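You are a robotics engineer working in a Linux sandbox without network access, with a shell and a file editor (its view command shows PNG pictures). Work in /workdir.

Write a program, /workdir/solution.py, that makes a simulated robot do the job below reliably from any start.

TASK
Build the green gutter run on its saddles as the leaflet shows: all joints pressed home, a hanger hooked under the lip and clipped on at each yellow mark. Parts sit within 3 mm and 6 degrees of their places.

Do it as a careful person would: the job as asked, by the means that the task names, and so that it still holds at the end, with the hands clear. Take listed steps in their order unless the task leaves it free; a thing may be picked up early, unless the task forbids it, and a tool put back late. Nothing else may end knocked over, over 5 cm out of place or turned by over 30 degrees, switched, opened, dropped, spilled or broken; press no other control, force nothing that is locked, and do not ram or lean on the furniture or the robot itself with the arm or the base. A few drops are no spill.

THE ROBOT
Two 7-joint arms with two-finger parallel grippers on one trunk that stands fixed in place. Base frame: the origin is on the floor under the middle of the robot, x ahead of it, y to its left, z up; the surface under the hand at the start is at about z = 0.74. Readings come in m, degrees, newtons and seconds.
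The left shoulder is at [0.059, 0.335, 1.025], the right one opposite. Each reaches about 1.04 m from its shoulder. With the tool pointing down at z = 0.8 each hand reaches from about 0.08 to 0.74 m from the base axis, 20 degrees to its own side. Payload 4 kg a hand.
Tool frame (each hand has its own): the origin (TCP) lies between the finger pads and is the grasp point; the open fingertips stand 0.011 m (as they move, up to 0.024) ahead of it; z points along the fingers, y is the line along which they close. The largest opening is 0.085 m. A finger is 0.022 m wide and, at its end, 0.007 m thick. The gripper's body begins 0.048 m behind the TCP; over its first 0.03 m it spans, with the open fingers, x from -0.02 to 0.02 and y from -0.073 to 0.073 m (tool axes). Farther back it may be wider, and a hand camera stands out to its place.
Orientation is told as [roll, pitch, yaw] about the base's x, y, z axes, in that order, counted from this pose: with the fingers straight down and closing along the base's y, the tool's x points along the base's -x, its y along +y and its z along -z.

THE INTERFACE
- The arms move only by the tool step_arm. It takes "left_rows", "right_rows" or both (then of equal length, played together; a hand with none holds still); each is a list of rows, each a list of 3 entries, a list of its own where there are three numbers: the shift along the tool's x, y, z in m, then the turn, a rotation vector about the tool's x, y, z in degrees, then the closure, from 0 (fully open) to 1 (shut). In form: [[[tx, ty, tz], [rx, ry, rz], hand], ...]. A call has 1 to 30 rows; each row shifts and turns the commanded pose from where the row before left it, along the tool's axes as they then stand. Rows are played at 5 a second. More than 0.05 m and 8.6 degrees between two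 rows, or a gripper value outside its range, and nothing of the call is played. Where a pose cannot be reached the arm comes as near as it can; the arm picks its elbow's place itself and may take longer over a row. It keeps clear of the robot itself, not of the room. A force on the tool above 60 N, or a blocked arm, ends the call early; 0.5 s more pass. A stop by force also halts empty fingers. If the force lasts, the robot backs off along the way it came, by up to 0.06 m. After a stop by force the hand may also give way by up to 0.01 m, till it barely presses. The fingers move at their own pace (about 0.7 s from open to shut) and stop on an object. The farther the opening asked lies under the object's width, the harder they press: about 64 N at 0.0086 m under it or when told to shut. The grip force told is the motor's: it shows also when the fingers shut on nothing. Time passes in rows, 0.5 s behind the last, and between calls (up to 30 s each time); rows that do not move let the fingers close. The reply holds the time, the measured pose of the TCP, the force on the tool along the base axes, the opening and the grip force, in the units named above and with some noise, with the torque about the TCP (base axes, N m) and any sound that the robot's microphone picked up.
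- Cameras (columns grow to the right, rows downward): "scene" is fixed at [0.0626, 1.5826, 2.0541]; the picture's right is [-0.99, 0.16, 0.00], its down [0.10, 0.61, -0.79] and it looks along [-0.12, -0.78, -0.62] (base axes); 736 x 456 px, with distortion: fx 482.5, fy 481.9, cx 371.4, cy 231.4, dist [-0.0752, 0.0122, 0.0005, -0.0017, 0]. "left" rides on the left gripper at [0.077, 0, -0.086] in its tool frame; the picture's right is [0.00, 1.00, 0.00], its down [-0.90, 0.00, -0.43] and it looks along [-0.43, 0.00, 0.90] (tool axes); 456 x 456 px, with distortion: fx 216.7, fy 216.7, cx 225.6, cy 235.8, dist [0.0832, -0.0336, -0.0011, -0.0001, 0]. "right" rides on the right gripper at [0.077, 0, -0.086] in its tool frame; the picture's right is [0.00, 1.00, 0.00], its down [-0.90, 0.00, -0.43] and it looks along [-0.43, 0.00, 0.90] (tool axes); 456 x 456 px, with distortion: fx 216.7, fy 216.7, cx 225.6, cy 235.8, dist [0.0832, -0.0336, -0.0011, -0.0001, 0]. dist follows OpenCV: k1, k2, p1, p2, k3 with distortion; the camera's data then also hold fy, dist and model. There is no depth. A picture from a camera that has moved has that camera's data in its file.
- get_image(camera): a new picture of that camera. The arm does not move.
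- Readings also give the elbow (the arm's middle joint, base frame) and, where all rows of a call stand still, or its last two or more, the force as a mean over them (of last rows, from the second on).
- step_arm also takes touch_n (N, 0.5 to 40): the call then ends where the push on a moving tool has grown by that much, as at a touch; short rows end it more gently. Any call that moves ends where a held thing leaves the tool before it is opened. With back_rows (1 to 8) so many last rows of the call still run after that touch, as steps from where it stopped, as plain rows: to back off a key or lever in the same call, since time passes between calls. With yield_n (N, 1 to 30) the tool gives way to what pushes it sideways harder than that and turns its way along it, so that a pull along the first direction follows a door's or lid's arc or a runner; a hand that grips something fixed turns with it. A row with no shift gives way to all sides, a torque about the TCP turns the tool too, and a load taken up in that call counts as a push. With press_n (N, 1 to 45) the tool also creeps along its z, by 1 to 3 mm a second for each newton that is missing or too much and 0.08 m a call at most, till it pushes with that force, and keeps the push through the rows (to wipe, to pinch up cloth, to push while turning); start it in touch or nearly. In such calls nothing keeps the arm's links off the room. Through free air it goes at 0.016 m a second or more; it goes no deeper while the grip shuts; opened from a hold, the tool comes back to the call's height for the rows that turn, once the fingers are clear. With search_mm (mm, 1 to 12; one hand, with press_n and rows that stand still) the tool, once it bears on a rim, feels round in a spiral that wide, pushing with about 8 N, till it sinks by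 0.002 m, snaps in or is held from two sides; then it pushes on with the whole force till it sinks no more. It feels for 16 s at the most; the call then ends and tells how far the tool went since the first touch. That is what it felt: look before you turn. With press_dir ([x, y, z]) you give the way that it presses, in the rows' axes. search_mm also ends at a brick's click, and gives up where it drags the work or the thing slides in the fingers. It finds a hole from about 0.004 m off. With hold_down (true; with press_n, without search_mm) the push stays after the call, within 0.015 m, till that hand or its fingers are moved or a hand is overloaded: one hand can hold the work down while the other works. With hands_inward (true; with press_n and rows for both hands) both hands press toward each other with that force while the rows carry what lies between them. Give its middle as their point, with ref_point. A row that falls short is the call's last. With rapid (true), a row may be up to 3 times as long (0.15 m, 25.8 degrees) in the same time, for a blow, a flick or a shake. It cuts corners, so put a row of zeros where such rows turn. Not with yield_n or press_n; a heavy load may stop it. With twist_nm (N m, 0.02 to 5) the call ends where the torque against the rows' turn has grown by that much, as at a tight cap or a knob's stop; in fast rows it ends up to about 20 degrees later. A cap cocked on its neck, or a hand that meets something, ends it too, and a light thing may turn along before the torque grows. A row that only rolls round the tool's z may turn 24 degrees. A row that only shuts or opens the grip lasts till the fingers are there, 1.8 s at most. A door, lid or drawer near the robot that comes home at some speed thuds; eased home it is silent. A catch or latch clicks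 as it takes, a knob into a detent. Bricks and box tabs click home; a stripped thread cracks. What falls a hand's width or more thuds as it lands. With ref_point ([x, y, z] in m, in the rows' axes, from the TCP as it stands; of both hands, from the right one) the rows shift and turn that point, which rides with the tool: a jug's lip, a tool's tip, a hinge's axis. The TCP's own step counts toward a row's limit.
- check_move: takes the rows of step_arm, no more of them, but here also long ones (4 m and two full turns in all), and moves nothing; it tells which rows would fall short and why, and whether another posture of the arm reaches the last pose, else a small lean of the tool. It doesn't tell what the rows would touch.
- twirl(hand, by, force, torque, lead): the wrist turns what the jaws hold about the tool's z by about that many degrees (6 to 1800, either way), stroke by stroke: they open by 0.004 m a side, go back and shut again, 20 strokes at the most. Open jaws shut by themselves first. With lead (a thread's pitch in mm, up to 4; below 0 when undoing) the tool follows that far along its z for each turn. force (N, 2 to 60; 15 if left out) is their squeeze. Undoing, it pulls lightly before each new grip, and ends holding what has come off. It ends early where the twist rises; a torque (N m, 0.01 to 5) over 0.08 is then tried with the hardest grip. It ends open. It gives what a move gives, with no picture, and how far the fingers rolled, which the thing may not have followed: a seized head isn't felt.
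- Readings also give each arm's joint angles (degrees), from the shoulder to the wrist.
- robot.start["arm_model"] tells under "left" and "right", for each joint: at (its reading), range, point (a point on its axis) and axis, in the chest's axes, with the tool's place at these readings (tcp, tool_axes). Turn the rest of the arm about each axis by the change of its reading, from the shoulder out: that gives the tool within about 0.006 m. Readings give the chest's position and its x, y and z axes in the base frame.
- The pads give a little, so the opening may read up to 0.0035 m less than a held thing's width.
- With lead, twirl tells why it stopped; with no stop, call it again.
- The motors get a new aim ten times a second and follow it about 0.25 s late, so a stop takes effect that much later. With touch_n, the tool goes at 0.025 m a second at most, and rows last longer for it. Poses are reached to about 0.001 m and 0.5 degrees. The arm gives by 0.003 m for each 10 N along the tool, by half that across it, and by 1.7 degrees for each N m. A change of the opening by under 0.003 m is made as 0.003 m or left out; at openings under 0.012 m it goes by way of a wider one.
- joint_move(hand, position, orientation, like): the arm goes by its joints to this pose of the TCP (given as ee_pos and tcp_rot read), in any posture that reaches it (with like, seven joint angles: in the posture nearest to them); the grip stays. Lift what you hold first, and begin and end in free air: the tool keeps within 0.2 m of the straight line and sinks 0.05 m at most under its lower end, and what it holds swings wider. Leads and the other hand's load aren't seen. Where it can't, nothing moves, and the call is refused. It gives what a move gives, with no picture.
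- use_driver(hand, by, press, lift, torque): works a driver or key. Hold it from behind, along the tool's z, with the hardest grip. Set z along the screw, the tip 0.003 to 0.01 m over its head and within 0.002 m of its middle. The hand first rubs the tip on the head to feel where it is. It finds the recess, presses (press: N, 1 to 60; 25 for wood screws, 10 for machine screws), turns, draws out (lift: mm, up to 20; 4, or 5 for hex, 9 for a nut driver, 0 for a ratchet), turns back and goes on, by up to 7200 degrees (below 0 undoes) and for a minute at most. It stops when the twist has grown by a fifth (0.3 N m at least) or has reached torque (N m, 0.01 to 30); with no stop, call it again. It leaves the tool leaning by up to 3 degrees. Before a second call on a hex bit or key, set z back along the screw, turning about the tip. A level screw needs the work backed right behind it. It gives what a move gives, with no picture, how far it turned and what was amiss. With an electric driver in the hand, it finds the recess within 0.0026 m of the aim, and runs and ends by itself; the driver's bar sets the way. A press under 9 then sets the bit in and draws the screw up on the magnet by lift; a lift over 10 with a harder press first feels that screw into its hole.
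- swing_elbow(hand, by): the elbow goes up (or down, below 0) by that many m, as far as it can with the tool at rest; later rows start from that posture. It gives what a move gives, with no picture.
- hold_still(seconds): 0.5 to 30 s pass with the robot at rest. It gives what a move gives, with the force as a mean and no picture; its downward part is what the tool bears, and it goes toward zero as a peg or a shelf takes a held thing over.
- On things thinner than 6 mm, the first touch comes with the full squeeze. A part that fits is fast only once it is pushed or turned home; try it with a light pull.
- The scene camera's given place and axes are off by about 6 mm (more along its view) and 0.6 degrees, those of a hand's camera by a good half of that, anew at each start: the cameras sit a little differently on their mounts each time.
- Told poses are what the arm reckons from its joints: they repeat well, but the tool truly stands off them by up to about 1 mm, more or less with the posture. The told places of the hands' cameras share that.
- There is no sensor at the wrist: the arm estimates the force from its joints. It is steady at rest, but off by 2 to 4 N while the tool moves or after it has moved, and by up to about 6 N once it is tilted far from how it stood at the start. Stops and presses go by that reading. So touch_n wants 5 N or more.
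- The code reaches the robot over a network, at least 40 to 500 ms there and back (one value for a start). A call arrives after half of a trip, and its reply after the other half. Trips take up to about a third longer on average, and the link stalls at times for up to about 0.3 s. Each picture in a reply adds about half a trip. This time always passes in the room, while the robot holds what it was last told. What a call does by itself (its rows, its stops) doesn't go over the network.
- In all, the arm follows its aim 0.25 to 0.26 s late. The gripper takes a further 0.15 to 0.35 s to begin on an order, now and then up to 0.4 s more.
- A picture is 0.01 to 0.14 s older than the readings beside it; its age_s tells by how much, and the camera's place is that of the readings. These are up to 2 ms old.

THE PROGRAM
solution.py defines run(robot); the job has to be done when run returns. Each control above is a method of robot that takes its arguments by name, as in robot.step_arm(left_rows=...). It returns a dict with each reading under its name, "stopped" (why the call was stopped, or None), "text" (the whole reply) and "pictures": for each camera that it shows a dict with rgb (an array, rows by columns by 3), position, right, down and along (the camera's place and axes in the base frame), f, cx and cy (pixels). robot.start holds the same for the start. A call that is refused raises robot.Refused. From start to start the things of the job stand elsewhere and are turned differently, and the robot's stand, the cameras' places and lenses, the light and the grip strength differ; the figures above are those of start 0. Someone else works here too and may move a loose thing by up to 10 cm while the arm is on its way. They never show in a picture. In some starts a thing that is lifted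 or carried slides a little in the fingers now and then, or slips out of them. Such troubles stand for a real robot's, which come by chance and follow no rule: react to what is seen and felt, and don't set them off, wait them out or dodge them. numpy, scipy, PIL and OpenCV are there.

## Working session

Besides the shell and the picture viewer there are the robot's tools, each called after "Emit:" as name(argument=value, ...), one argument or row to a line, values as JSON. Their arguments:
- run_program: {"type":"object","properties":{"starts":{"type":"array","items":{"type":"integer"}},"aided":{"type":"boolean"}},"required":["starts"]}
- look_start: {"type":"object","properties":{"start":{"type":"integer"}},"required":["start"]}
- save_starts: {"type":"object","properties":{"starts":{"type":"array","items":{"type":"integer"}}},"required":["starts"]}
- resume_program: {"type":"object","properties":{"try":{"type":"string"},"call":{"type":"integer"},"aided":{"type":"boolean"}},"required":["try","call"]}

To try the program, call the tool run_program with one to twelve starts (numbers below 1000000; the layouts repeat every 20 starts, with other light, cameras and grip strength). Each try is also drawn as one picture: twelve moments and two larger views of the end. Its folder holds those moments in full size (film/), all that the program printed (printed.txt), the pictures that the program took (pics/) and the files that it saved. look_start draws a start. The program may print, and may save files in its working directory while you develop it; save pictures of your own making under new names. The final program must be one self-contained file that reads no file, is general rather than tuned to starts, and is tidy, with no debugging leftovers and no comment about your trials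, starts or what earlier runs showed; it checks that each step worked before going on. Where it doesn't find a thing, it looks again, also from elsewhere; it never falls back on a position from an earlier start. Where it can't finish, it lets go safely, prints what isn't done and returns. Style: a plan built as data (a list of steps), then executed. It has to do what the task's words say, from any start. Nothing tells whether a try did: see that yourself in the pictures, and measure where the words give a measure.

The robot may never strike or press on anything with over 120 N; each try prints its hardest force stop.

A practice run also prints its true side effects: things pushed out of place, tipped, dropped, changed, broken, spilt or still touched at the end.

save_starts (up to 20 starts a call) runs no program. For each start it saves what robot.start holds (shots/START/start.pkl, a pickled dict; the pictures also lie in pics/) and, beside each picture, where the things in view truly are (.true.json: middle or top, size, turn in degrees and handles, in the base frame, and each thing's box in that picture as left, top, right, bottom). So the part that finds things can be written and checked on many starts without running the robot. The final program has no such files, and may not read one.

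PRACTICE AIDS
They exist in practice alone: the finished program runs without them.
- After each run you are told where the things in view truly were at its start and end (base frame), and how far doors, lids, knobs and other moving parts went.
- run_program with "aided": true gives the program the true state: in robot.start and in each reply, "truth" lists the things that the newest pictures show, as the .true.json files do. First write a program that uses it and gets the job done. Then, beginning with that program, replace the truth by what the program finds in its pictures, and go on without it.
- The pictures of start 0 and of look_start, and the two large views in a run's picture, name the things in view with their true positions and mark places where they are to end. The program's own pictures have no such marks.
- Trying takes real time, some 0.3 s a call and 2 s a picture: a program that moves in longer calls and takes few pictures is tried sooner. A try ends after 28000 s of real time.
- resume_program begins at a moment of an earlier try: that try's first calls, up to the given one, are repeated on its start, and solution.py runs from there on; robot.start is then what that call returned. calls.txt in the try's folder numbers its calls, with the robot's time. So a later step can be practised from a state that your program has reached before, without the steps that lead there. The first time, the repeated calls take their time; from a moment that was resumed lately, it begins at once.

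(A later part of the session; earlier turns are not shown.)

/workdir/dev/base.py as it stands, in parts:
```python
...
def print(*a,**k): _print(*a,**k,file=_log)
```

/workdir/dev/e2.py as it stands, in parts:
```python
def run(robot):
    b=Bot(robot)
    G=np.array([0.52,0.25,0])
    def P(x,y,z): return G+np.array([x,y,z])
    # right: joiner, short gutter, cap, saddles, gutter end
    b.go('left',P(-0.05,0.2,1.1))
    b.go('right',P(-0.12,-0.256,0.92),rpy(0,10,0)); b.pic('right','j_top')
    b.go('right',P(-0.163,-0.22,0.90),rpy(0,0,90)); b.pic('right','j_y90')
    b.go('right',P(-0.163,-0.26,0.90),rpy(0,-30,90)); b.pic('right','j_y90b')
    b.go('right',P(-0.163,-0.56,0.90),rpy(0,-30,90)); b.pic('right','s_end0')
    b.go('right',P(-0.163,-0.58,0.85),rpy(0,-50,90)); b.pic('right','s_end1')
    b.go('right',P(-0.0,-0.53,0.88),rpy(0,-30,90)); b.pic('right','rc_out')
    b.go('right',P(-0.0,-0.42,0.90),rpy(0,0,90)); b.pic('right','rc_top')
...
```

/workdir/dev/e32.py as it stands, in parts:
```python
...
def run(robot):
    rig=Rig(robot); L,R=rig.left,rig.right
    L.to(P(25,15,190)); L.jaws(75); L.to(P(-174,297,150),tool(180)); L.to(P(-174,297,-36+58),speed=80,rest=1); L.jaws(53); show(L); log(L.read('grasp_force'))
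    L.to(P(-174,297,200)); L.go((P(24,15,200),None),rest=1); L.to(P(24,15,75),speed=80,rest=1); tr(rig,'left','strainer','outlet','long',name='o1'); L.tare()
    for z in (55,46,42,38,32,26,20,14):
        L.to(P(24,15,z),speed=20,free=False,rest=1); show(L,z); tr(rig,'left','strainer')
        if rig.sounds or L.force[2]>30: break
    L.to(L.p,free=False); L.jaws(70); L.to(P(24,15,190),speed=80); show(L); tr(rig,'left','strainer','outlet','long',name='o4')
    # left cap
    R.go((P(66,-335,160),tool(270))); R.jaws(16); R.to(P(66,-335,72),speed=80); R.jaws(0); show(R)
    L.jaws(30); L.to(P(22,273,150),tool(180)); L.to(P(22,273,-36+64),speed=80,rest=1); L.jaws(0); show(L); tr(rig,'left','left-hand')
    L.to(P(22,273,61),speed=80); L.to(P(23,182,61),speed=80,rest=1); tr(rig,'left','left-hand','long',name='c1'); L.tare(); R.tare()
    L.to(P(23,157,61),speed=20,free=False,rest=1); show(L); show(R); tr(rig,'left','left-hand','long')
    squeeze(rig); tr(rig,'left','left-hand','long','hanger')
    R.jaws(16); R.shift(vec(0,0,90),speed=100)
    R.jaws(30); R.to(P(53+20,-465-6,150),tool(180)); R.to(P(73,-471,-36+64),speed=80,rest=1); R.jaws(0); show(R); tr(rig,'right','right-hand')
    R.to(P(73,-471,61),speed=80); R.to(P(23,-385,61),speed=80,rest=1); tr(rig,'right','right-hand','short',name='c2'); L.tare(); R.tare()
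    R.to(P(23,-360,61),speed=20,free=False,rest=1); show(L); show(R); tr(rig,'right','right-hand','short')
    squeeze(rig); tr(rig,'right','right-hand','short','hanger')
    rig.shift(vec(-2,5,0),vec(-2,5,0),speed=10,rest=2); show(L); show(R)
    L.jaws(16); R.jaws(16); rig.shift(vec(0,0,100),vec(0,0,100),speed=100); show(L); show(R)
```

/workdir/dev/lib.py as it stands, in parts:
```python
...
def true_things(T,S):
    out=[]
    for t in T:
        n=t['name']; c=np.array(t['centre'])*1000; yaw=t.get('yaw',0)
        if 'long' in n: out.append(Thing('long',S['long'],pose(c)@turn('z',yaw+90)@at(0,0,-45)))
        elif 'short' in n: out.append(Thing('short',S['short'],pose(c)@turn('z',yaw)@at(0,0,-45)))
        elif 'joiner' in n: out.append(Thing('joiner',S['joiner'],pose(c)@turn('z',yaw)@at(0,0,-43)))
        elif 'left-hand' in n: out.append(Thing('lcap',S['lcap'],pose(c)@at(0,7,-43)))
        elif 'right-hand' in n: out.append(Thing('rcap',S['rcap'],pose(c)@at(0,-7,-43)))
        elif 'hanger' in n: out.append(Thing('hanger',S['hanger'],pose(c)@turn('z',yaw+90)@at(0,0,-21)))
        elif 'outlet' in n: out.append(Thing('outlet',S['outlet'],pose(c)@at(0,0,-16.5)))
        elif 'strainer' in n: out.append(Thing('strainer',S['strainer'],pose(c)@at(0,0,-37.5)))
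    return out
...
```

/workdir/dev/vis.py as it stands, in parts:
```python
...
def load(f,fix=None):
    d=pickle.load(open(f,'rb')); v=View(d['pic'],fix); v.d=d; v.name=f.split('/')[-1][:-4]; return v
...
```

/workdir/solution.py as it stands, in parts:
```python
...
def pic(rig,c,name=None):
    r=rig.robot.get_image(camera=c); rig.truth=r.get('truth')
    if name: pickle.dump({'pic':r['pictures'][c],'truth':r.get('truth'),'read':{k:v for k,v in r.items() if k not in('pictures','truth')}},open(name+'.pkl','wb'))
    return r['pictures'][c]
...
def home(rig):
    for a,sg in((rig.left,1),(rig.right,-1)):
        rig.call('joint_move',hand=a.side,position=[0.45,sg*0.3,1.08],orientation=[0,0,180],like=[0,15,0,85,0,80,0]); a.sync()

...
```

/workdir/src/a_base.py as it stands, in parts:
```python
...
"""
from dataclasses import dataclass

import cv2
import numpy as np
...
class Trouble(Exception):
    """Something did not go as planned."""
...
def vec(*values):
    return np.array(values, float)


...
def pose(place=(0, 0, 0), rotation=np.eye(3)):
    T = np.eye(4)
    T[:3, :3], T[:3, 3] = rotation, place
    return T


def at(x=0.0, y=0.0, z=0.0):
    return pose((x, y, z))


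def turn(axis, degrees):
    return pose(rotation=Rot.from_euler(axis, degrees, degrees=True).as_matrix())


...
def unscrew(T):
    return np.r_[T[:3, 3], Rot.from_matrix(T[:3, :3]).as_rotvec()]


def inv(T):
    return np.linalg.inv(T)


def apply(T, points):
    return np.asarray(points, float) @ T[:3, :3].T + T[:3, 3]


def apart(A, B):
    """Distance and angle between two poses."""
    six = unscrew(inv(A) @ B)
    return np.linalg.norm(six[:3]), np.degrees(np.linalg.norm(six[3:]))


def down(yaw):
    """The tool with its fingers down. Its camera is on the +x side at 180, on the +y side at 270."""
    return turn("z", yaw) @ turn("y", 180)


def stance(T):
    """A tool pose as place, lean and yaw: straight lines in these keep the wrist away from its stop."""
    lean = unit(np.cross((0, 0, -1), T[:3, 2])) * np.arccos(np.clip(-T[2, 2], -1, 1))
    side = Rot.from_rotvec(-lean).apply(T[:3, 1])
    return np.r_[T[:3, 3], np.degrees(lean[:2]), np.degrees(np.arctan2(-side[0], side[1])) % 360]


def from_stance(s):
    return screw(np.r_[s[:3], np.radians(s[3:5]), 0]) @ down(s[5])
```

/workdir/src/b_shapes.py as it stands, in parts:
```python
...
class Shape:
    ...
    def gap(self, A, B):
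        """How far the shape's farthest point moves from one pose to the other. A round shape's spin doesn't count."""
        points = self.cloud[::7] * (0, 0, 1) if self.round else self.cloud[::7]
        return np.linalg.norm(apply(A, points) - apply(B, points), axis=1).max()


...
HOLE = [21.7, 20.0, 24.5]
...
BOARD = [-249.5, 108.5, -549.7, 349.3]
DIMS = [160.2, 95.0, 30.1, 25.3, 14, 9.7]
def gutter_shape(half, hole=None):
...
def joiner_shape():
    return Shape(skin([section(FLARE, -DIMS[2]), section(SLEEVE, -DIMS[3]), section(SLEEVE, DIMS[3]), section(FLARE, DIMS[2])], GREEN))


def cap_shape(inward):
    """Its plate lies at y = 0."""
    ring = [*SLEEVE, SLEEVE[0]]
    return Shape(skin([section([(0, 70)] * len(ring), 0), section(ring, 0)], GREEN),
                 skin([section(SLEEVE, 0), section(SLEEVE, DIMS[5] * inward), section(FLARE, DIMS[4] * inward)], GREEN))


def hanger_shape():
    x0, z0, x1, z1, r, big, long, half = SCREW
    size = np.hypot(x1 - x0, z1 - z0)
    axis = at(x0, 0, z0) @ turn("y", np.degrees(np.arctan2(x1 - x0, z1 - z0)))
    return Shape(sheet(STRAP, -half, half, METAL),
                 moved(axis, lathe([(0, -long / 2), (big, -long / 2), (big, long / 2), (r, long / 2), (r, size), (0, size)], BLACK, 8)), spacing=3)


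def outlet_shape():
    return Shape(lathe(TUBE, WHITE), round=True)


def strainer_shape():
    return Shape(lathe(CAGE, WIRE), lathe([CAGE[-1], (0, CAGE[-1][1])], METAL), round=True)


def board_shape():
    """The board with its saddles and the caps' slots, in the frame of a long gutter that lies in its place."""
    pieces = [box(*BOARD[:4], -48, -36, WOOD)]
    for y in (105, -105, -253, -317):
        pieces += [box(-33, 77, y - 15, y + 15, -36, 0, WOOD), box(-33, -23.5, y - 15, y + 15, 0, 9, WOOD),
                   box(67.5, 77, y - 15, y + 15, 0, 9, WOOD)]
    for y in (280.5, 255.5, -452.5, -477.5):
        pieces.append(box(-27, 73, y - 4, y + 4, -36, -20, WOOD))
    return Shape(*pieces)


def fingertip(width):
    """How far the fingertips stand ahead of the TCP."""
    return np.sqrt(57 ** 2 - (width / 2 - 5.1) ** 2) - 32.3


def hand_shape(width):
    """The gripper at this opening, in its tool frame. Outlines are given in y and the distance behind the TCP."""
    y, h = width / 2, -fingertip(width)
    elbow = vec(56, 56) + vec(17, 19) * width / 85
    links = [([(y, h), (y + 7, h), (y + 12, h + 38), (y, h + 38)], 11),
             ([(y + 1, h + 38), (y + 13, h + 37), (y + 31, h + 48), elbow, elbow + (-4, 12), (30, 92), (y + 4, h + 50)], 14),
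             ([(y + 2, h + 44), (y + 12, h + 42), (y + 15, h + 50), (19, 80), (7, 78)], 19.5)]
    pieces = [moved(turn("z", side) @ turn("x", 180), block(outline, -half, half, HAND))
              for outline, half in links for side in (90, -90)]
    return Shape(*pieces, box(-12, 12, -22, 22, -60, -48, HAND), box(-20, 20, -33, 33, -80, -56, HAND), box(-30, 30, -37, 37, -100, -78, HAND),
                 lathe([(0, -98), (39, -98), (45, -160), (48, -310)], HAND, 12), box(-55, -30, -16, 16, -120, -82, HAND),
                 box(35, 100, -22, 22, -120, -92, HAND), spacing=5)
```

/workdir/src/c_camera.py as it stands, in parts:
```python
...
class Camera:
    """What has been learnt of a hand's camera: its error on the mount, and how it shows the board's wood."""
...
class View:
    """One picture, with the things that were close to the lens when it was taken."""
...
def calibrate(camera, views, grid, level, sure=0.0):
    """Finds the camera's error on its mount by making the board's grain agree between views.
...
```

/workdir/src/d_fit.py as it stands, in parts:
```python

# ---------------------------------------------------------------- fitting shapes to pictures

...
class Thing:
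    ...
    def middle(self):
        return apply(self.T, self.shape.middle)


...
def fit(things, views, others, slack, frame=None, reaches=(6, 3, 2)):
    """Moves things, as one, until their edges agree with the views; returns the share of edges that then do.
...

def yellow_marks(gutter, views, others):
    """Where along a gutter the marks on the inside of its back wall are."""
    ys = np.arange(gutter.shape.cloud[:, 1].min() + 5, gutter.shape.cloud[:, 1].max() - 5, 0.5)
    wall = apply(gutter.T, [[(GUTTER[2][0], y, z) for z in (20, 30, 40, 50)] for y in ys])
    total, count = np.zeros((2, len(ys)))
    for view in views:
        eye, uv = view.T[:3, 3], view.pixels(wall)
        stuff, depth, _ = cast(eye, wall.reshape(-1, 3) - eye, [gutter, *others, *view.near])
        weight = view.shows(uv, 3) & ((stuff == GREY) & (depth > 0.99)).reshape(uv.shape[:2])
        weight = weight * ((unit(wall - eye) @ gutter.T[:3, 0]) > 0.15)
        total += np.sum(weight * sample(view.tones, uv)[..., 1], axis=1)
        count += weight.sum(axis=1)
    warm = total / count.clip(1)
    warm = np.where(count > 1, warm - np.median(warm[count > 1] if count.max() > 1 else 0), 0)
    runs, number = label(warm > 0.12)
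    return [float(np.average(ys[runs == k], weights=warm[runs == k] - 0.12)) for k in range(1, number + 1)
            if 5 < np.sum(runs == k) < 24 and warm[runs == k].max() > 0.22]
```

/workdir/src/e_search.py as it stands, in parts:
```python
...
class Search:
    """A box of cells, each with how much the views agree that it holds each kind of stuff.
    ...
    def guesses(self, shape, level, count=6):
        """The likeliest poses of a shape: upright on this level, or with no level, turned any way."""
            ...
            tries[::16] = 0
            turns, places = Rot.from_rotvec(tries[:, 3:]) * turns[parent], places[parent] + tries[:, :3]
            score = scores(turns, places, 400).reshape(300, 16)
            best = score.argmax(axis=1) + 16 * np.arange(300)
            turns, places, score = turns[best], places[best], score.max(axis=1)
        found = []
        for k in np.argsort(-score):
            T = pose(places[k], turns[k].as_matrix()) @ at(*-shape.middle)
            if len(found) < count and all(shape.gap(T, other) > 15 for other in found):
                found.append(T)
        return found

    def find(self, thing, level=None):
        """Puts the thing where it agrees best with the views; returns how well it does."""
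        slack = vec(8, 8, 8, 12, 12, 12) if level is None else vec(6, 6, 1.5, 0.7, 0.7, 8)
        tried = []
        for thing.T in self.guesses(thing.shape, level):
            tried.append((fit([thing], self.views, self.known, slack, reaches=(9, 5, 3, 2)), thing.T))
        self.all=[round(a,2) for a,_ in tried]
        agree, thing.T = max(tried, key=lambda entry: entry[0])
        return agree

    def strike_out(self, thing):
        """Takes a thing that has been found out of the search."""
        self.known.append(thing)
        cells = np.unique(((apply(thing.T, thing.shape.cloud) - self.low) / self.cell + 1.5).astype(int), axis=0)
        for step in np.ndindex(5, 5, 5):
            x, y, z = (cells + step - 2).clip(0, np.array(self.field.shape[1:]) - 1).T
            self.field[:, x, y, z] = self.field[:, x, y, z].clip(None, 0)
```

```bash
cd /workdir; python3 - <<'EOF'
p='src/e_search.py'; s=open(p).read()
s=s.replace('''            if len(found) < count and all(shape.gap(T, other) > 15 for other in found):
                found.append(T)
        return found
''','''            for guess in (T, T @ at(*shape.middle) @ turn("z", 180) @ at(*-shape.middle)):
                if len(found) < count and all(shape.gap(guess, other) > 15 for other in found):
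                    found.append(guess)
        return found
''').replace("count=6","count=8")
a=s.index("    def find("); b=s.index("    def strike_out")
s=s[:a]+'''    def find(self, things, level=None):
        """Puts the first thing, and the others at the same pose, where they agree best with the views."""
        slack = vec(8, 8, 8, 12, 12, 12) if level is None else vec(6, 6, 1.5, 0.7, 0.7, 8)
        starts = [[guess] * len(things) for guess in self.guesses(things[0].shape, level)]
        return best_fit(things, starts, self.views, self.known, slack, reaches=(9, 5, 3, 2))

'''+s[b:]
open(p,'w').write(s)
p='src/d_fit.py'; s=open(p).read()
s=s.replace('''def yellow_marks(''','''def best_fit(things, starts, views, others, slack, enough=0.7, **how):
    """Fits from several starting poses and keeps the best."""
    tried = []
    for start in starts:
        for thing, T in zip(things, start):
            thing.T = T
        tried.append((fit(things, views, others, slack, **how), [thing.T for thing in things]))
        if tried[-1][0] > enough:
            break
    best_fit.all=[round(a,2) for a,_ in tried]
    agree, poses = max(tried, key=lambda entry: entry[0])
    for thing, T in zip(things, poses):
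        thing.T = T
    return agree


def yellow_marks(''')
open(p,'w').write(s)
p='src/b_shapes.py'; s=open(p).read()
s=s.replace("def hand_shape(width):","@cache\ndef hand_shape(width):")
open(p,'w').write(s)
p='src/a_base.py'; s=open(p).read()
s=s.replace("from dataclasses import dataclass\n","from dataclasses import dataclass\nfrom functools import cache\n")
open(p,'w').write(s)
EOF
cat > src/f_robot.py <<'EOF'

# ---------------------------------------------------------------- the robot

OPEN = 85.0
EYE = vec(77, 0, -86)  # a hand's camera in its tool frame


class Dropped(Trouble):
    """A part has left the hand."""


class Relief:
    """The height of the tallest thing at each place."""

    def __init__(self, things, margin=0):
        points = np.concatenate([apply(thing.T, thing.shape.cloud) for thing in things])
        self.low = points[:, :2].min(axis=0) - 40
        cells = ((points[:, :2] - self.low) / 2).astype(int)
        heights = np.full(cells.max(axis=0) + 20, points[:, 2].min(), np.float32)
        np.maximum.at(heights, tuple(cells.T), points[:, 2])
        self.heights = cv2.dilate(heights, np.ones((3 + margin // 2 * 2,) * 2))

    def room(self, points):
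        """How far these points could sink before one of them touches."""
        cells = ((points[:, :2] - self.low) / 2).astype(int).clip(0, np.array(self.heights.shape) - 1)
        return np.min(points[:, 2] - self.heights[tuple(cells.T)])


class Arm:
    """One arm: what it reads, what it was last told and what it holds."""

    def __init__(self, rig, side):
        self.rig, self.side, self.camera = rig, side, Camera()
        self.sign = 1 if side == "left" else -1
        self.aim, self.closure, self.zero = self.T, 0.0, np.zeros(3)
        self.load, self.grip = None, None  # the part in the hand, and its pose in the tool frame

    def read(self, name):
        return np.array(self.rig.now[f"{self.side}_{name}"], float)

    @property
    def T(self):
        return pose(1000 * self.read("ee_pos"), Rot.from_euler("xyz", self.read("tcp_rot"), degrees=True).as_matrix()) @ down(0)

    @property
    def width(self):
        return float(1000 * self.read("gripper_width"))

    @property
    def hand(self):
        return Thing("hand", hand_shape(round(self.width)), self.T)

    @property
    def force(self):
        return self.read("wrist_force") - self.zero

    def tare(self):
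        self.zero = self.read("wrist_force")

    def stretch(self, T):
        """The distance from the shoulder to the wrist with the tool at this pose."""
        return np.linalg.norm(apply(T, (0, 0, -309.5)) - (59, self.sign * 335, 1025))

    def reaches(self, T):
        return 265 < self.stretch(T) < 708 and 55 < stance(T)[5] < 305

    def track(self, way, speed, spin, pause):
        """One pose for each row of a way through these poses."""
        last, poses = stance(self.aim), []
        for goal in map(stance, way):
            step = goal - last
            swing = np.linalg.norm(step[3:5]) + abs(step[5])
            rows = int(np.ceil(5 * max(np.linalg.norm(step[:3]) / speed, swing / spin, 0.1)))
            poses += [from_stance(last + step * min(k / rows, 1)) for k in range(1, rows + pause + 1)]
            last = goal
        return poses

    def row_to(self, T):
        six, self.aim = unscrew(inv(self.aim) @ T), T
        return [(six[:3] / 1000).tolist(), np.degrees(six[3:]).tolist(), self.closure]

    def go(self, *way, **how):
        return self.rig.go({self: way}, **how)

    def settle(self, T, **how):
        """Goes to a pose in free air and makes up for what the arm falls short by."""
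        self.go(T, **how)
        self.aim = self.T
        if apart(self.T, T)[0] > 0.6:
            self.go(T, speed=30)

    def jaws(self, width):
        self.closure = float(np.clip(1 - width / OPEN, 0, 1))
        self.go(self.aim, pause=0)


class Rig:
    """Both arms, their cameras and the microphone."""

    def __init__(self, robot):
        self.robot, self.now, self.snaps = robot, robot.start, 0
        self.arms = self.left, self.right = Arm(self, "left"), Arm(self, "right")

    def call(self, control, **arguments):
        self.now = getattr(self.robot, control)(**arguments)
        self.snaps += sum(line.startswith("heard:") and "snap" in line for line in self.now["text"].splitlines())
        for arm in self.arms:
            if arm.load:
                arm.load.T = arm.T @ arm.grip
        return self.now["stopped"]

    def go(self, ways, speed=200.0, spin=40.0, pause=1, may_stop=False, **how):
        """Takes one arm or both along their ways; returns why that was stopped, if it may be."""
        tracks = {arm: arm.track(way, speed, spin, pause) for arm, way in ways.items()}
        length = max(map(len, tracks.values()))
        for first in range(0, length, 30):
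            rows = {f"{arm.side}_rows": [arm.row_to(track[min(k, len(track) - 1)]) for k in range(first, min(first + 30, length))]
                    for arm, track in tracks.items()}
            stopped = self.call("step_arm", **rows, **how)
            if stopped:
                for arm in tracks:
                    arm.aim = arm.T
                if "left the tool" in stopped and any(arm.load for arm in self.arms):
                    raise Dropped(stopped)
                if may_stop:
                    return stopped
                if "left the tool" not in stopped:
                    raise Trouble(f"a move was stopped: {stopped}")
                return self.go({arm: way[-1:] for arm, way in ways.items()}, speed, spin, pause, **how)
        return None

    def look(self, arm):
        picture = self.robot.get_image(camera=arm.side)["pictures"][arm.side]
        return View(picture, arm.camera, [a.hand for a in self.arms])

EOF
cat > src/g_job.py <<'EOF'

# ---------------------------------------------------------------- the parts and their grips

BOARD_TOP = -36.0  # in the long gutter's frame
SEEN = 0.3  # the share of a thing's edges that must agree with a picture


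@dataclass
class Grip:
    tool: np.ndarray  # the tool's pose in the part's frame
    opening: float  # on the way in
    shut: float = 0.0  # what is asked of the jaws to hold it
    width: float = 2.0  # what they then read


def leaning(lean, yaw=180):
    """Fingers down, with the wrist leaned toward the front of the gutter."""
    return turn("y", -lean) @ down(yaw)


class Part(Thing):
    def __init__(self, name, shape, grips, seat=None):
        super().__init__(name, shape)
        self.grips, self.seat = grips, seat  # seat: its place in the long gutter's frame


def kit():
    """The parts that are to be put on the long gutter."""
    hanger_grips = [Grip(at(x, 0, 29) @ leaning(lean), opening, width=21.5)
                    for opening in (40, 32) for x in (5, 12, -2) for lean in (15, 10, 20, 25, 30, 5)]
    parts = [
        Part("joiner", joiner_shape(), [Grip(at(-65.3, -13.5, 94.5) @ down(270), 18)], at(y=-161)),
        Part("short gutter", gutter_shape(DIMS[1]), [Grip(at(62.5, y, 70) @ down(270), 18) for y in (0, -15, 15)], at(y=-257)),
        *(Part("hanger", hanger_shape(), hanger_grips) for _ in range(3)),
        Part("outlet", outlet_shape(), [Grip(at(z=41) @ leaning(lean), 74, 50, 57) for lean in (10, 15, 20, 5)], at(*HOLE[:2], -27.5)),
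        Part("strainer", strainer_shape(), [Grip(at(z=58) @ leaning(lean), 74, 53, 54) for lean in (10, 0, 20)], at(*HOLE[:2], -15.5)),
        Part("left cap", cap_shape(-1), [Grip(at(15, -1, 70) @ leaning(lean), 20) for lean in (0, 10)], at(y=162.2)),
        Part("right cap", cap_shape(1), [Grip(at(15, 1, 70) @ leaning(lean), 20) for lean in (0, 10)], at(y=-354))]
    return parts


# Places looked at first, for each hand: a spot on the board, the tool's lean about x and y, and its yaw.
SURVEY = [(((-90, 220), (0, 0, 90)), ((-90, -200), (0, 0, 90))),
          (((-110, 220), (0, -12, 180)), ((-110, -200), (0, 15, 180))),
          (((-70, 300), (0, 0, 270)), ((-90, -200), (25, 0, 270))),
          (((-110, 40), (20, 0, 270)), ((-90, -400), (0, 0, 270))),
          (((-110, 40), (0, 12, 180)), ((-110, -400), (0, -12, 180))),
          (((-110, 40), (-25, 0, 90)), ((-90, -400), (-25, 0, 90)))]


class Bench:
    """What is known of the things on the board, and the ways to look at them and to move among them."""

    def __init__(self, robot):
        self.rig = Rig(robot)
        self.left, self.right = self.rig.arms
        self.board, self.long = Thing("board", board_shape()), Thing("long gutter", gutter_shape(DIMS[0], HOLE))
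        self.parts, self.run, self.marks = kit(), [self.long], []  # run: all that is joined together

    @property
    def things(self):
        return [thing for thing in (self.board, self.long, *self.parts) if thing.T is not None]

    def without(self, *things):
        return [thing for thing in self.things if thing not in things]

    def named(self, name):
        return next(part for part in self.parts if part.name == name)

    # ---- moving

    def way(self, arm, goal, margin=None):
        """Up, across and down to a tool pose, no higher than the things under the way call for."""
        margin = margin or (6 if arm.load else 20)
        relief = Relief(self.without(arm.load), margin)
        points = hand_shape(round(arm.width)).cloud
        if arm.load:
            points = np.r_[points, apply(arm.grip, arm.load.shape.cloud)]
        a, b, ways = stance(arm.aim), stance(goal), []
        for corners in ([], [np.r_[a[0], b[1:]]], [np.r_[b[0], a[1:]]]):
            stances, height = [a, *corners, b], max(a[2], b[2])
            for p, q in zip(stances, stances[1:]):
                for s in np.linspace(p, q, int(np.linalg.norm((q - p) * (1, 1, 0, 2, 2, 2)) / 6) + 2):
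                    height = max(height, s[2] + margin - relief.room(apply(from_stance(s), points)))
            ways.append((height + 8 * len(corners), [from_stance(np.r_[s[:2], height, s[3:]]) for s in stances]))
        poses = [arm.aim, *min(ways, key=lambda entry: entry[0])[1], goal]
        return [T for last, T in zip(poses, poses[1:]) if max(apart(last, T)) > 0.5] or [goal]

    def travel(self, arm, goal, margin=None):
        """Takes a hand to a tool pose, after the other hand has made room."""
        other = self.right if arm is self.left else self.left
        if not other.load and other not in self.posted and arm.sign * (goal[1, 3] - other.T[1, 3]) < 300:
            self.park(other)
        arm.go(*self.way(arm, goal, margin), speed=150 if arm.load else 220)
        arm.aim = arm.T
        if apart(arm.T, goal)[0] > 6:
            raise Trouble(f"the {arm.side} hand does not reach its place")

    def park(self, arm):
        x, y, z = self.board.T[:3, 3]
        arm.go(*self.way(arm, at(430, y - 100 + arm.sign * 450, z + 250) @ down(180)), speed=220)
        arm.aim = arm.T

    # ---- looking

    def viewpoint(self, arm, spot, lean_and_yaw, distance=265):
        """The tool pose from which the camera has this spot in the middle of its clear field."""
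        turned, relief = from_stance(np.r_[0, 0, 0, lean_and_yaw]), Relief(self.things, 20)
        for far in range(distance, distance + 150, 15):
            T = pose(spot) @ turned @ at(*(-EYE - far * vec(-0.15, 0, 0.99)))
            if arm.stretch(T) > 275 and relief.room(apply(T, hand_shape(85).cloud)) > 15:
                break
        return T

    def find_board(self):
        views = [View(self.rig.now["pictures"][arm.side], Camera(), [arm.hand]) for arm in self.rig.arms]
        for arm in self.rig.arms:
            self.rig.call("joint_move", hand=arm.side, position=[0.5, arm.sign * 0.22, 1.1], orientation=[0, -28, 180],
                          like=[0, 15, 0, 85, 0, 80, 0])
            arm.aim = arm.T
        for shift in (0, 170, -170):
            if shift:
                self.rig.go({arm: [at(500, arm.sign * 220 + shift, 1140) @ leaning(28)] for arm in self.rig.arms})
            views += [self.rig.look(arm) for arm in self.rig.arms]
            if Search(views, [], vec(250, -550, 780), vec(900, 650, 890), 5).find([self.long, self.board], 788) > SEEN:
                return
        raise Trouble("the long gutter is not in sight")

    def survey(self):
        self.posted = []
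        self.find_board()
        views = {arm: [] for arm in self.rig.arms}
        for stations in SURVEY:
            self.rig.go({arm: [self.viewpoint(arm, apply(self.board.T, (*spot, BOARD_TOP)), attitude, 280)]
                         for arm, (spot, attitude) in zip(views, stations)}, pause=2)
            for arm in views:
                views[arm].append(self.rig.look(arm))
        xs, ys = np.meshgrid(np.arange(BOARD[0] + 6, BOARD[1] - 6), np.arange(BOARD[2] + 6, BOARD[3] - 6), indexing="ij")
        grid = apply(self.board.T, np.stack([xs, ys, np.full_like(xs, BOARD_TOP)], -1))
        self.level = np.mean([calibrate(arm.camera, views[arm], grid, grid[..., 2].mean()) for arm in views])
        views = sum(views.values(), [])
        heading = np.degrees(np.arctan2(self.board.T[1, 0], self.board.T[0, 0]))
        self.board.T = self.long.T = at(*self.board.T[:2, 3], self.level - BOARD_TOP) @ turn("z", heading)
        fit([self.long, self.board], views, [], vec(5, 5, 0.1, 0.02, 0.02, 2))
        fit([self.board], views, self.things, vec(2, 2, 0.1, 0.02, 0.02, 0.5))
        if self.track_run(views) < SEEN:
            raise Trouble("the long gutter is not where it seemed to be")
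        self.home = inv(self.board.T) @ self.long.T
        for name, slot in (("left cap", 274), ("right cap", -473)):
            cap = self.named(name)
            cap.T = self.board.T @ at(2, slot, -31.8)
            if fit([cap], views, self.things, vec(4, 2, 1, 3, 1, 2)) < SEEN:
                cap.T = None
        search = self.search(views, self.things)
        for part in self.parts:
            if part.T is None:
                if search.find([part], self.level) > 0.4:
                    search.strike_out(part)
                else:
                    part.T = None
        self.marks = yellow_marks(self.long, views, self.without(self.long))

    def search(self, views, known, middle=None):
        if middle is None:
            points = apply(self.board.T, self.board.shape.cloud)
            return Search(views, known, points.min(axis=0) - (30, 30, 0), points.max(axis=0) + (30, 30, 60))
        return Search(views, known, np.r_[middle[:2] - 190, self.level - 15], np.r_[middle[:2] + 190, self.level + 160])

    def track_run(self, views):
        """Corrects where the run lies."""
        before = [thing.T for thing in self.run]
        agree = fit(self.run, views, self.things, vec(2, 2.5, 0.4, 0.1, 1, 0.4), self.long.T @ at(20, -80, 0))
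        if agree < SEEN:
            for thing, T in zip(self.run, before):
                thing.T = T
        return agree

    def sight(self, arm):
        """Looks at what a hand holds, which may have slid down in the fingers, and at the run."""
        view, part = self.rig.look(arm), arm.load
        starts = [[at(z=-slide) @ part.T] for slide in (0, 4, 8, 13)]
        agree = best_fit([part], starts, [view], self.things, vec(2.5, 0.4, 2.5, 0.7, 3, 0.7), frame=arm.T)
        if agree < 0.2:
            raise Trouble(f"the {part.name} is not seen in the hand")
        arm.grip = inv(arm.T) @ part.T
        self.track_run([view])

    def seek(self, part, upright=False):
        """Looks for a part around where it was, then all over the board."""
        places = [] if part.T is None else [part.middle]
        places += [apply(self.board.T, (-70, y, 0)) for y in (250, 30, -200, -420)]
        part.T = None
        for place in places:
            arm = self.left if place[1] > 0 else self.right
            arm.jaws(OPEN)
            views = []
            for attitude in ((15, 0, 270), (0, -10, 180), (-15, 0, 90)):
                self.travel(arm, self.viewpoint(arm, np.r_[place[:2], self.level], attitude))
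                views.append(self.rig.look(arm))
            self.track_run(views)
            search = self.search(views, self.things, place)
            if search.find([part], self.level) > 0.45 or search.find([part]) > 0.4:
                return
            part.T = None
        raise Trouble(f"the {part.name} is not in sight")

    # ---- taking and carrying

    def choose(self, parts, arms, places):
        """A part, hand and grip with room to take the part and reach to bring it to these places on the run."""
        options = []
        for part in parts:
            relief = Relief(self.without(part), 2)
            for rank, grip in enumerate(part.grips):
                base = part.T
                if part.shape.round:
                    base = upright_like(part.T, self.long.T)
                T = base @ grip.tool
                room = min(relief.room(apply(T, hand_shape(round(w)).cloud)) for w in (grip.opening, grip.width))
                for arm in arms:
                    poses = [T, at(z=60) @ T, *(self.long.T @ place @ grip.tool for place in places)]
                    if room > 2 and all(map(arm.reaches, poses)):
                        options.append((rank + max(map(arm.stretch, poses)) / 30, part, arm, grip, base))
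        if not options:
            raise Trouble(f"there is no way to take the {parts[0].name}")
        _, part, arm, grip, part.T = min(options, key=lambda option: option[0])
        return part, arm, grip

    def take(self, parts, arms, places):
        """Takes one of these parts so that it can be brought to these places; returns the hand that has it."""
        for _ in range(4):
            for part in parts:
                if part.T is None:
                    self.seek(part)
            part, arm, grip = self.choose(parts, arms, places)
            arm.jaws(OPEN)
            T = part.T @ grip.tool
            lift = max(45, 15 - Relief(self.things, 8).room(apply(T, hand_shape(85).cloud)))
            self.travel(arm, at(z=lift) @ T)
            before = part.T
            if fit([part], [self.rig.look(arm)], self.things, vec(4, 4, 0.5, 0.5, 0.5, 4), reaches=(9, 5, 3, 2)) < SEEN:
                part.T = before
                self.seek(part)
            elif part.shape.gap(before, part.T) < 5:
                break
        else:
            raise Trouble(f"the {part.name} does not stay in its place")
        if part.shape.round:
            part.T = upright_like(part.T, self.long.T)
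        T = part.T @ grip.tool
        arm.jaws(grip.opening)
        arm.settle(at(z=lift) @ T, speed=40)
        if arm.go(T, touch_n=14, may_stop=True):
            raise Trouble(f"the fingers met something at the {part.name}")
        arm.jaws(grip.shut)
        if abs(arm.width - grip.width) > 3.5:
            raise Trouble(f"the fingers missed the {part.name}")
        arm.load, arm.grip, arm.opening = part, inv(grip.tool), grip.opening
        return arm

    def tool_for(self, arm, place):
        """The tool pose that has the held part at this place in the long gutter's frame."""
        return self.long.T @ place @ inv(arm.grip)

    def bring(self, arm, place):
        """Carries the held part to a place by the run, and sets it there by sight."""
        self.travel(arm, self.tool_for(arm, place))
        self.aim_at(arm, place)

    def aim_at(self, arm, place):
        for _ in range(3):
            self.sight(arm)
            off = arm.load.shape.gap(arm.load.T, self.long.T @ place)
            arm.aim = arm.T
            arm.settle(self.tool_for(arm, place), speed=30, spin=10)
            if off < 3:
                break
        arm.tare()

    def let_go(self, arm, opening=None):
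        arm.load = None
        arm.jaws(opening or arm.opening)

    def withdraw(self, arm, by=70):
        arm.aim = arm.T
        arm.go(arm.aim @ at(z=-by), speed=100)


def upright_like(T, other):
    """A round part's pose, spun about its axis to face the same way as the other pose."""
    x = inv(T)[:3, :3] @ other[:3, 0]
    return T @ turn("z", np.degrees(np.arctan2(x[1], x[0])))

EOF
cat > src/h_steps.py <<'EOF'

# ---------------------------------------------------------------- the steps

SIDE = 19.5  # from the TCP to the flat side of the open gripper
HARDEST = 50.0


def hanger_place(y, x, z, tilt):
    """A hanger whose heel, the foot of its hook, is at this place, with its back end raised by the tilt."""
    return at(x, y, z) @ turn("y", -tilt) @ at(58.5, 0, -6)


class Job(Bench):

    def along(self, arm, by):
        """The arm's aim, shifted along the run."""
        return at(*(by * self.long.T[:3, 1])) @ arm.aim

    def push_of(self, arm):
        """How hard a hand pushes along the run toward the other."""
        return arm.sign * arm.force @ self.long.T[:3, 1]

    def end_post(self, arm, yaw, end, gap):
        """Where the side of an open gripper stands square before an end of the run."""
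        return self.long.T @ at(8, end + arm.sign * (SIDE + gap), -5) @ down(yaw)

    def stand_by(self, arm, yaw, end):
        arm.jaws(OPEN)
        self.travel(arm, at(z=125) @ self.end_post(arm, yaw, end, 9))
        self.track_run([self.rig.look(arm)])
        post = self.end_post(arm, yaw, end, 9)
        arm.go(at(z=125) @ post, at(z=30) @ post, speed=100)
        if arm.go(post, touch_n=14, may_stop=True):
            raise Trouble("something is in the way at the gutter's end")
        arm.tare()
        self.posted.append(arm)

    def squeeze(self, share=1.0):
        """Both hands press toward each other, harder and harder, until a joint snaps.

        With a share under 1, the right hand takes only that much of the push and a saddle the rest."""
        snaps = self.rig.snaps
        for want in np.arange(5, HARDEST + 12, 4.0).clip(None, HARDEST):
            pushes = vec(self.push_of(self.left), self.push_of(self.right))
            steps = want * vec(1, share) - (pushes if share < 1 else pushes.mean())
            ways = {arm: [self.along(arm, -arm.sign * step)] for arm, step in zip(self.rig.arms, (0.7 * steps).clip(-3, 4))}
            if self.rig.go(ways, speed=15, pause=2, may_stop=True) or self.rig.snaps > snaps:
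                break
        self.rig.go({arm: [arm.T] for arm in self.rig.arms}, speed=40, pause=2, may_stop=True)
        return self.rig.snaps > snaps

    def press_down(self, arm, most, step=4.0):
        """Presses straight down until a snap or this force."""
        snaps = self.rig.snaps
        for _ in range(int(45 / step)):
            if arm.go(at(z=-step) @ arm.aim, speed=25, may_stop=True) or self.rig.snaps > snaps or arm.force[2] > most:
                break
        arm.go(arm.T, speed=40, may_stop=True)
        return self.rig.snaps > snaps

    def shift_run(self, to):
        move = to @ inv(self.long.T)
        for thing in self.run:
            thing.T = move @ thing.T

    def joined(self, part):
        part.T = self.long.T @ part.seat
        self.run.append(part)

    def clear_hands(self):
        self.posted = []
        self.rig.go({arm: [at(z=max(0, self.level + 175 - arm.T[2, 3])) @ arm.aim] for arm in self.rig.arms}, speed=150)

    def put_joiner(self):
        joiner, left, right = self.named("joiner"), self.left, self.right
        self.stand_by(left, 90, DIMS[0])
        self.take([joiner], [right], [joiner.seat])
        self.bring(right, at(y=-38) @ joiner.seat)
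        left.go(self.end_post(left, 90, DIMS[0], 0), speed=20)
        right.go(self.tool_for(right, joiner.seat), speed=20)
        start = self.long.T
        slide = (-238 + DIMS[2]) - (inv(self.board.T) @ start @ joiner.seat)[1, 3] + 4
        self.rig.go({arm: [self.along(arm, slide)] for arm in self.rig.arms}, speed=30, pause=2)
        if not self.squeeze(0.53):
            raise Trouble("the joiner does not snap")
        self.joined(joiner)
        right.load = None
        self.rig.go({left: [self.end_post(left, 90, DIMS[0], 9)], right: [self.tool_for(right, joiner.seat)]}, speed=30)
        self.let_go(right)
        self.clear_hands()

    def put_short(self):
        short, left, right = self.named("short gutter"), self.left, self.right
        self.stand_by(left, 90, DIMS[0])
        self.take([short], [right], [short.seat])
        self.bring(right, at(0, -38, 1.5) @ short.seat)
        left.go(self.end_post(left, 90, DIMS[0], 0), speed=20)
        right.go(self.tool_for(right, at(0, -2, 0.5) @ short.seat), speed=20)
        self.let_go(right)
        self.withdraw(right)
        end = short.seat[1, 3] - DIMS[1] - 2
        self.stand_by(right, 270, end)
        right.go(self.end_post(right, 270, end, 0), speed=20)
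        if not self.squeeze():
            raise Trouble("the short gutter does not snap")
        self.joined(short)
        self.rig.go({arm: [self.along(arm, arm.sign * 10)] for arm in self.rig.arms}, speed=30)
        self.clear_hands()

    def read_marks(self):
        short, right = self.named("short gutter"), self.right
        self.travel(right, self.viewpoint(right, apply(short.T, (40, 0, 0)), (0, -35, 180), 220))
        views = [self.rig.look(right)]
        self.track_run(views)
        self.marks = sorted(self.marks + [short.seat[1, 3] + y for y in yellow_marks(short, views, self.without(short))])
        if len(self.marks) != 3:
            raise Trouble("the three yellow marks are not found")

    def put_hanger(self, number):
        y = self.marks[number]
        way = [hanger_place(y, *point) for point in ((-30, 110, 30), (-36, 64, 30), (-47, 63.5, 30), (-52, 65.5, 30), (-56.5, 67.5, 22),
                                                     (-59, 67.5, 15), (-58, 67.5, 8), (-55, 67, 4), (-54, 67, 0))]
        loose = [part for part in self.parts if part.name == "hanger" and part not in self.run]
        arm = self.take(loose, self.rig.arms, [way[0], way[-1]])
        hanger = arm.load
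        hanger.seat = hanger_place(y, -54.5, 67, 0)
        self.bring(arm, way[0])
        arm.go(self.tool_for(arm, way[1]), speed=60)
        self.aim_at(arm, way[1])
        arm.go(*(self.tool_for(arm, place) for place in way[2:4]), speed=20, pause=0)
        self.sight(arm)
        arm.go(*(self.tool_for(arm, place) for place in way[3:]), speed=20, spin=10, pause=0)
        self.press_down(arm, 28, 5)
        self.let_go(arm)
        self.withdraw(arm)
        self.joined(hanger)
        self.verify(arm, hanger)

    def verify(self, arm, part):
        arm.jaws(OPEN)
        views = [self.rig.look(arm)]
        self.track_run(views)
        fit([part], views, self.things, vec(2, 2, 2, 2, 3, 2))

    def put_outlet(self):
        outlet = self.named("outlet")
        arm = self.take([outlet], self.rig.arms, [outlet.seat])
        self.travel(arm, self.tool_for(arm, at(z=125) @ outlet.seat))
        self.aim_at(arm, at(z=90) @ outlet.seat)
        arm.go(self.tool_for(arm, at(z=40) @ outlet.seat), speed=60)
        self.aim_at(arm, at(z=35) @ outlet.seat)
        arm.go(self.tool_for(arm, at(z=8) @ outlet.seat), speed=20)
        self.let_go(arm, 66)
        self.joined(outlet)
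        over = outlet.T @ at(z=33 + fingertip(44)) @ down(180)
        arm.go(at(z=18) @ over, speed=60)
        arm.jaws(44)
        arm.tare()
        arm.go(over, speed=25)
        if not self.press_down(arm, HARDEST):
            raise Trouble("the outlet does not snap")
        self.withdraw(arm, 100)
        self.verify(arm, outlet)

    def put_strainer(self):
        strainer = self.named("strainer")
        arm = self.take([strainer], self.rig.arms, [strainer.seat])
        self.travel(arm, self.tool_for(arm, at(z=115) @ strainer.seat))
        self.aim_at(arm, at(z=70) @ strainer.seat)
        self.aim_at(arm, at(z=28) @ strainer.seat)
        arm.go(self.tool_for(arm, at(z=2) @ strainer.seat), speed=20)
        self.press_down(arm, 15, 3)
        self.let_go(arm, 68)
        self.joined(strainer)
        self.withdraw(arm)
        self.verify(arm, strainer)

    def hold(self, arm, part):
        """Takes hold of a cap that is on the run."""
        grip = part.grips[0]
        arm.jaws(grip.opening)
        self.travel(arm, at(z=60) @ part.T @ grip.tool)
        self.track_run([self.rig.look(arm)])
        arm.go(at(z=60) @ part.T @ grip.tool, part.T @ grip.tool, speed=60)
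        arm.jaws(0)
        arm.tare()
        self.posted.append(arm)

    def put_cap(self, side):
        arm, other = self.rig.arms if side == "left" else self.rig.arms[::-1]
        cap, end = self.named(f"{side} cap"), self.named("short gutter").seat[1, 3] - DIMS[1]
        if side == "left":
            self.stand_by(other, 90, end)
            other.go(self.end_post(other, 90, end, 0), speed=20)
        else:
            self.hold(other, self.named("left cap"))
        self.take([cap], [arm], [cap.seat])
        self.bring(arm, at(y=arm.sign * 22) @ cap.seat)
        arm.go(self.tool_for(arm, cap.seat), speed=20)
        if not self.squeeze():
            raise Trouble(f"the {cap.name} does not snap")
        self.joined(cap)
        self.let_go(arm)
        if side == "left":
            other.go(self.along(other, -10), speed=30)
        else:
            other.jaws(20)
        self.clear_hands()

    def centre_run(self):
        for arm in self.rig.arms:
            self.hold(arm, self.named(f"{arm.side} cap"))
        move = self.board.T @ self.home @ inv(self.long.T)
        self.rig.go({arm: [move @ arm.aim] for arm in self.rig.arms}, speed=10, pause=2)
        self.shift_run(self.board.T @ self.home)
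        for arm in self.rig.arms:
            arm.jaws(20)
        self.clear_hands()


PLAN = [("survey", ()), ("put_joiner", ()), ("put_short", ()), ("read_marks", ()), ("put_hanger", (0,)), ("put_hanger", (1,)),
        ("put_hanger", (2,)), ("put_outlet", ()), ("put_strainer", ()), ("put_cap", ("left",)), ("put_cap", ("right",)), ("centre_run", ())]


def run(robot):
    job = Job(robot)
    for name, arguments in PLAN:
        try:
            getattr(job, name)(*arguments)
        except Trouble as trouble:
            print("not done:", name, arguments, trouble)
            return
EOF
cat > dev/hooks.py <<'EOF'


# ================= DEV HOOKS
import pickle,time,os,traceback
np.set_printoptions(suppress=True,precision=1,linewidth=200)
_log=open('log.txt','w',buffering=1)
def log(*a): print(*a,file=_log)
class D: n=0; job=None; truth=None; pic=0; G=np.zeros(3); t0=time.time(); depth=0
_NAMES={'long gutter':'long','short gutter':'short','left cap':'left-hand','right cap':'right-hand'}
def _truth(t):
    if not D.truth or t.name=='board': return ''
    c=[u for u in D.truth if _NAMES.get(t.name,t.name) in u['name']]
    if not c: return ''
    p=apply(t.T,t.shape.cloud); m=t.middle; u=min(c,key=lambda u:np.linalg.norm(np.array(u['centre'])*1000-m))
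    return f"err{m-np.array(u['centre'])*1000} y{u.get('yaw')} t{u.get('tilt')}"
def _pose(t): return f"{t.name} {t.middle-D.G} {Rot.from_matrix(t.T[:3,:3]).as_euler('xyz',degrees=True)}"
_call=Rig.call
def call(self,control,**k):
    r=_call(self,control,**k); D.n+=1; l=self.now
    s=' '.join(x for x in l['text'].split('\n') if x.startswith('heard') or 'reach' in x)
    out=f"#{D.n} [{l['clock']:.0f}]"
    for a in self.arms:
        if f'{a.side}_rows' in k or k.get('hand')==a.side:
            st=stance(a.T); out+=f" {a.side[0].upper()}{st[:3]-D.G}{st[3:]} F{a.force.round().astype(int)} w{a.width:.1f} d{apart(a.T,a.aim)[0]:.1f}"
    log(out,(r or '')[:90],s[:70]); return r
Rig.call=call
def look(self,arm):
    r=self.robot.get_image(camera=arm.side); D.n+=1; D.truth=r.get('truth'); pic=r['pictures'][arm.side]
    v=View(pic,arm.camera,[a.hand for a in self.arms]); v.n=D.n; j=D.job
    pickle.dump(dict(pic={k:(cv2.imencode('.png',x)[1] if k=='rgb' else x) for k,x in pic.items()},side=arm.side,truth=D.truth,hands=[(a.T,a.width) for a in self.arms],error=arm.camera.error,wood=arm.camera.wood,
        things=[(t.name,t.T) for t in j.things],load=[j.things.index(a.load) if a.load in j.things else None for a in self.arms],run=[j.things.index(t) for t in j.run if t in j.things]),open(f'v{D.n:03d}.pkl','wb'))
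    log(f"#{D.n} look {arm.side}"); return v
Rig.look=look
def _wrapfit(f,name):
    def g(things,*a,**k):
        D.depth+=1; before=things[0].T
        try: r=f(things,*a,**k)
        finally: D.depth-=1
        if not D.depth:
            t=things[0]; mv='' if before is None else f"moved{t.middle-apply(before,t.shape.middle)}"
            log(f"     {name} {r:.2f} n{getattr(fit0,'n',0) or getattr(globals()['fit'],'n',0)} {getattr(globals()['best_fit'],'all','') if name=='best' else ''} {_pose(t)} {mv} {_truth(t)}")
        return r
    return g
fit0=fit; fit=_wrapfit(fit,'fit'); best_fit=_wrapfit(best_fit,'best')
_init=Bench.__init__
def init(self,robot): D.job=self; _init(self,robot)
Bench.__init__=init
def _wrapstep(cls,name):
    f=getattr(cls,name)
    def g(self,*a,**k):
        log(f"--- {name} {[getattr(x,'name',getattr(x,'side',x)) for x in a if not isinstance(x,(list,tuple,np.ndarray))]} real {time.time()-D.t0:.0f}")
        try: r=f(self,*a,**k)
        except Exception as e:
            log('!!!',name,type(e).__name__,e if isinstance(e,Trouble) else traceback.format_exc()); raise
        if name=='find_board': D.G=np.r_[np.round(self.long.T[:2,3]/10)*10,788]
        if name in('survey','read_marks'): log('marks',np.array(self.marks),'level',self.level,[a.camera.error for a in self.rig.arms])
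        return r
    setattr(cls,name,g)
for _n in dir(Job):
    if _n.startswith('put_') or _n in STEPS_LOGGED: _wrapstep(Job,_n)
EOF
cat > build.sh <<'EOF'
#!/bin/bash
cd /workdir
if [ "$1" = final ]; then cat src/[a-y]_*.py > solution.py
else (cat src/[a-y]_*.py; echo "STEPS_LOGGED='survey find_board read_marks centre_run take seek squeeze press_down relay recover tidy_up inspect'.split()"; cat dev/hooks.py; [ -n "$1" ] && cat $1) > solution.py; fi
python3 -m py_compile solution.py
EOF
chmod +x build.sh; ./build.sh
```

```text
(no output)
```

Emit:
run_program(
  starts=[21],
  aided=true,
)

```text
start 21: the program crashed; ended at 0 s after 1 calls; force stops 0; side effects: none; picture: runs/046_start21/film.png
truly, at the start (base frame, m): long green gutter middle [0.571, 0.2, 0.833], turned -90.0 degrees; hidden hanger middle [0.373, 0.203, 0.773], turned -107.0 degrees; hidden hanger middle [0.407, 0.115, 0.773], turned -90.0 degrees; hidden hanger middle [0.388, 0.031, 0.773], turned -112.0 degrees; wire leaf strainer middle [0.41, 0.39, 0.789], turned 90.0 degrees; green slip joiner middle [0.407, -0.056, 0.799], turned 0.0 degrees; short green gutter middle [0.407, -0.23, 0.797], turned 0.0 degrees; green left-hand end cap middle [0.572, 0.467, 0.8], turned -180.0 degrees; green right-hand end cap middle [0.572, -0.265, 0.8], turned 0.0 degrees; drop outlet middle [0.416, 0.312, 0.768], turned 71.0 degrees; clip middle [0.434, 0.185, 0.774], turned to -6.0 degrees (shut -6.0, open 25.0); gutter kit board middle [0.5, 0.1, 0.768], turned -90.0 degrees
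truly, at the end (base frame, m): long green gutter middle [0.571, 0.2, 0.833], turned -90.0 degrees; hidden hanger middle [0.373, 0.203, 0.773], turned -107.0 degrees; hidden hanger middle [0.407, 0.115, 0.773], turned -90.0 degrees; hidden hanger middle [0.388, 0.031, 0.773], turned -112.0 degrees; wire leaf strainer middle [0.41, 0.39, 0.789], turned 90.0 degrees; green slip joiner middle [0.407, -0.056, 0.799], turned 0.0 degrees; short green gutter middle [0.407, -0.23, 0.797], turned 0.0 degrees; green left-hand end cap middle [0.572, 0.467, 0.8], turned -180.0 degrees; green right-hand end cap middle [0.572, -0.265, 0.8], turned 0.0 degrees; drop outlet middle [0.416, 0.312, 0.768], turned 71.0 degrees; clip middle [0.434, 0.185, 0.774], turned to -6.0 degrees (shut -6.0, open 25.0); gutter kit board middle [0.5, 0.1, 0.768], turned -90.0 degrees
truly, parts that move: clip turns from -6 (shut) to 25 (open) degrees: -6 at the start, -6 to -6 on the way, -6 at the end
Traceback (most recent call last):
  File "solution.py", line 1296, in run
    getattr(job, name)(*arguments)
    ~~~~~~~~~~~~~~~~~~^^^^^^^^^^^^
  File "solution.py", line 1352, in g
    try: r=f(self,*a,**k)
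           ~^^^^^^^^^^^^^
  File "solution.py", line 905, in survey
    self.find_board()
    ~~~~~~~~~~~~~~~^^
  File "solution.py", line 1352, in g
    try: r=f(self,*a,**k)
           ~^^^^^^^^^^^^^
  File "solution.py", line 892, in find_board
    self.rig.call("joint_move", hand=arm.side, position=[0.5, arm.sign * 0.22, 1.1], orientation=[0, -28, 180],
    ~~~~~~~~~~~~~^^^^^^^^^^^^^^^^^^^^^^^^^^^^^^^^^^^^^^^^^^^^^^^^^^^^^^^^^^^^^^^^^^^^^^^^^^^^^^^^^^^^^^^^^^^^^^
  File "solution.py", line 1319, in call
    r=_call(self,control,**k); D.n+=1; l=self.now
  File "solution.py", line 744, in call
    self.now = getattr(self.robot, control)(**arguments)
               ~~~~~~~~~~~~~~~~~~~~~~~~~~~~^^^^^^^^^^^^^
Refused: it found no way there; nothing moved
```

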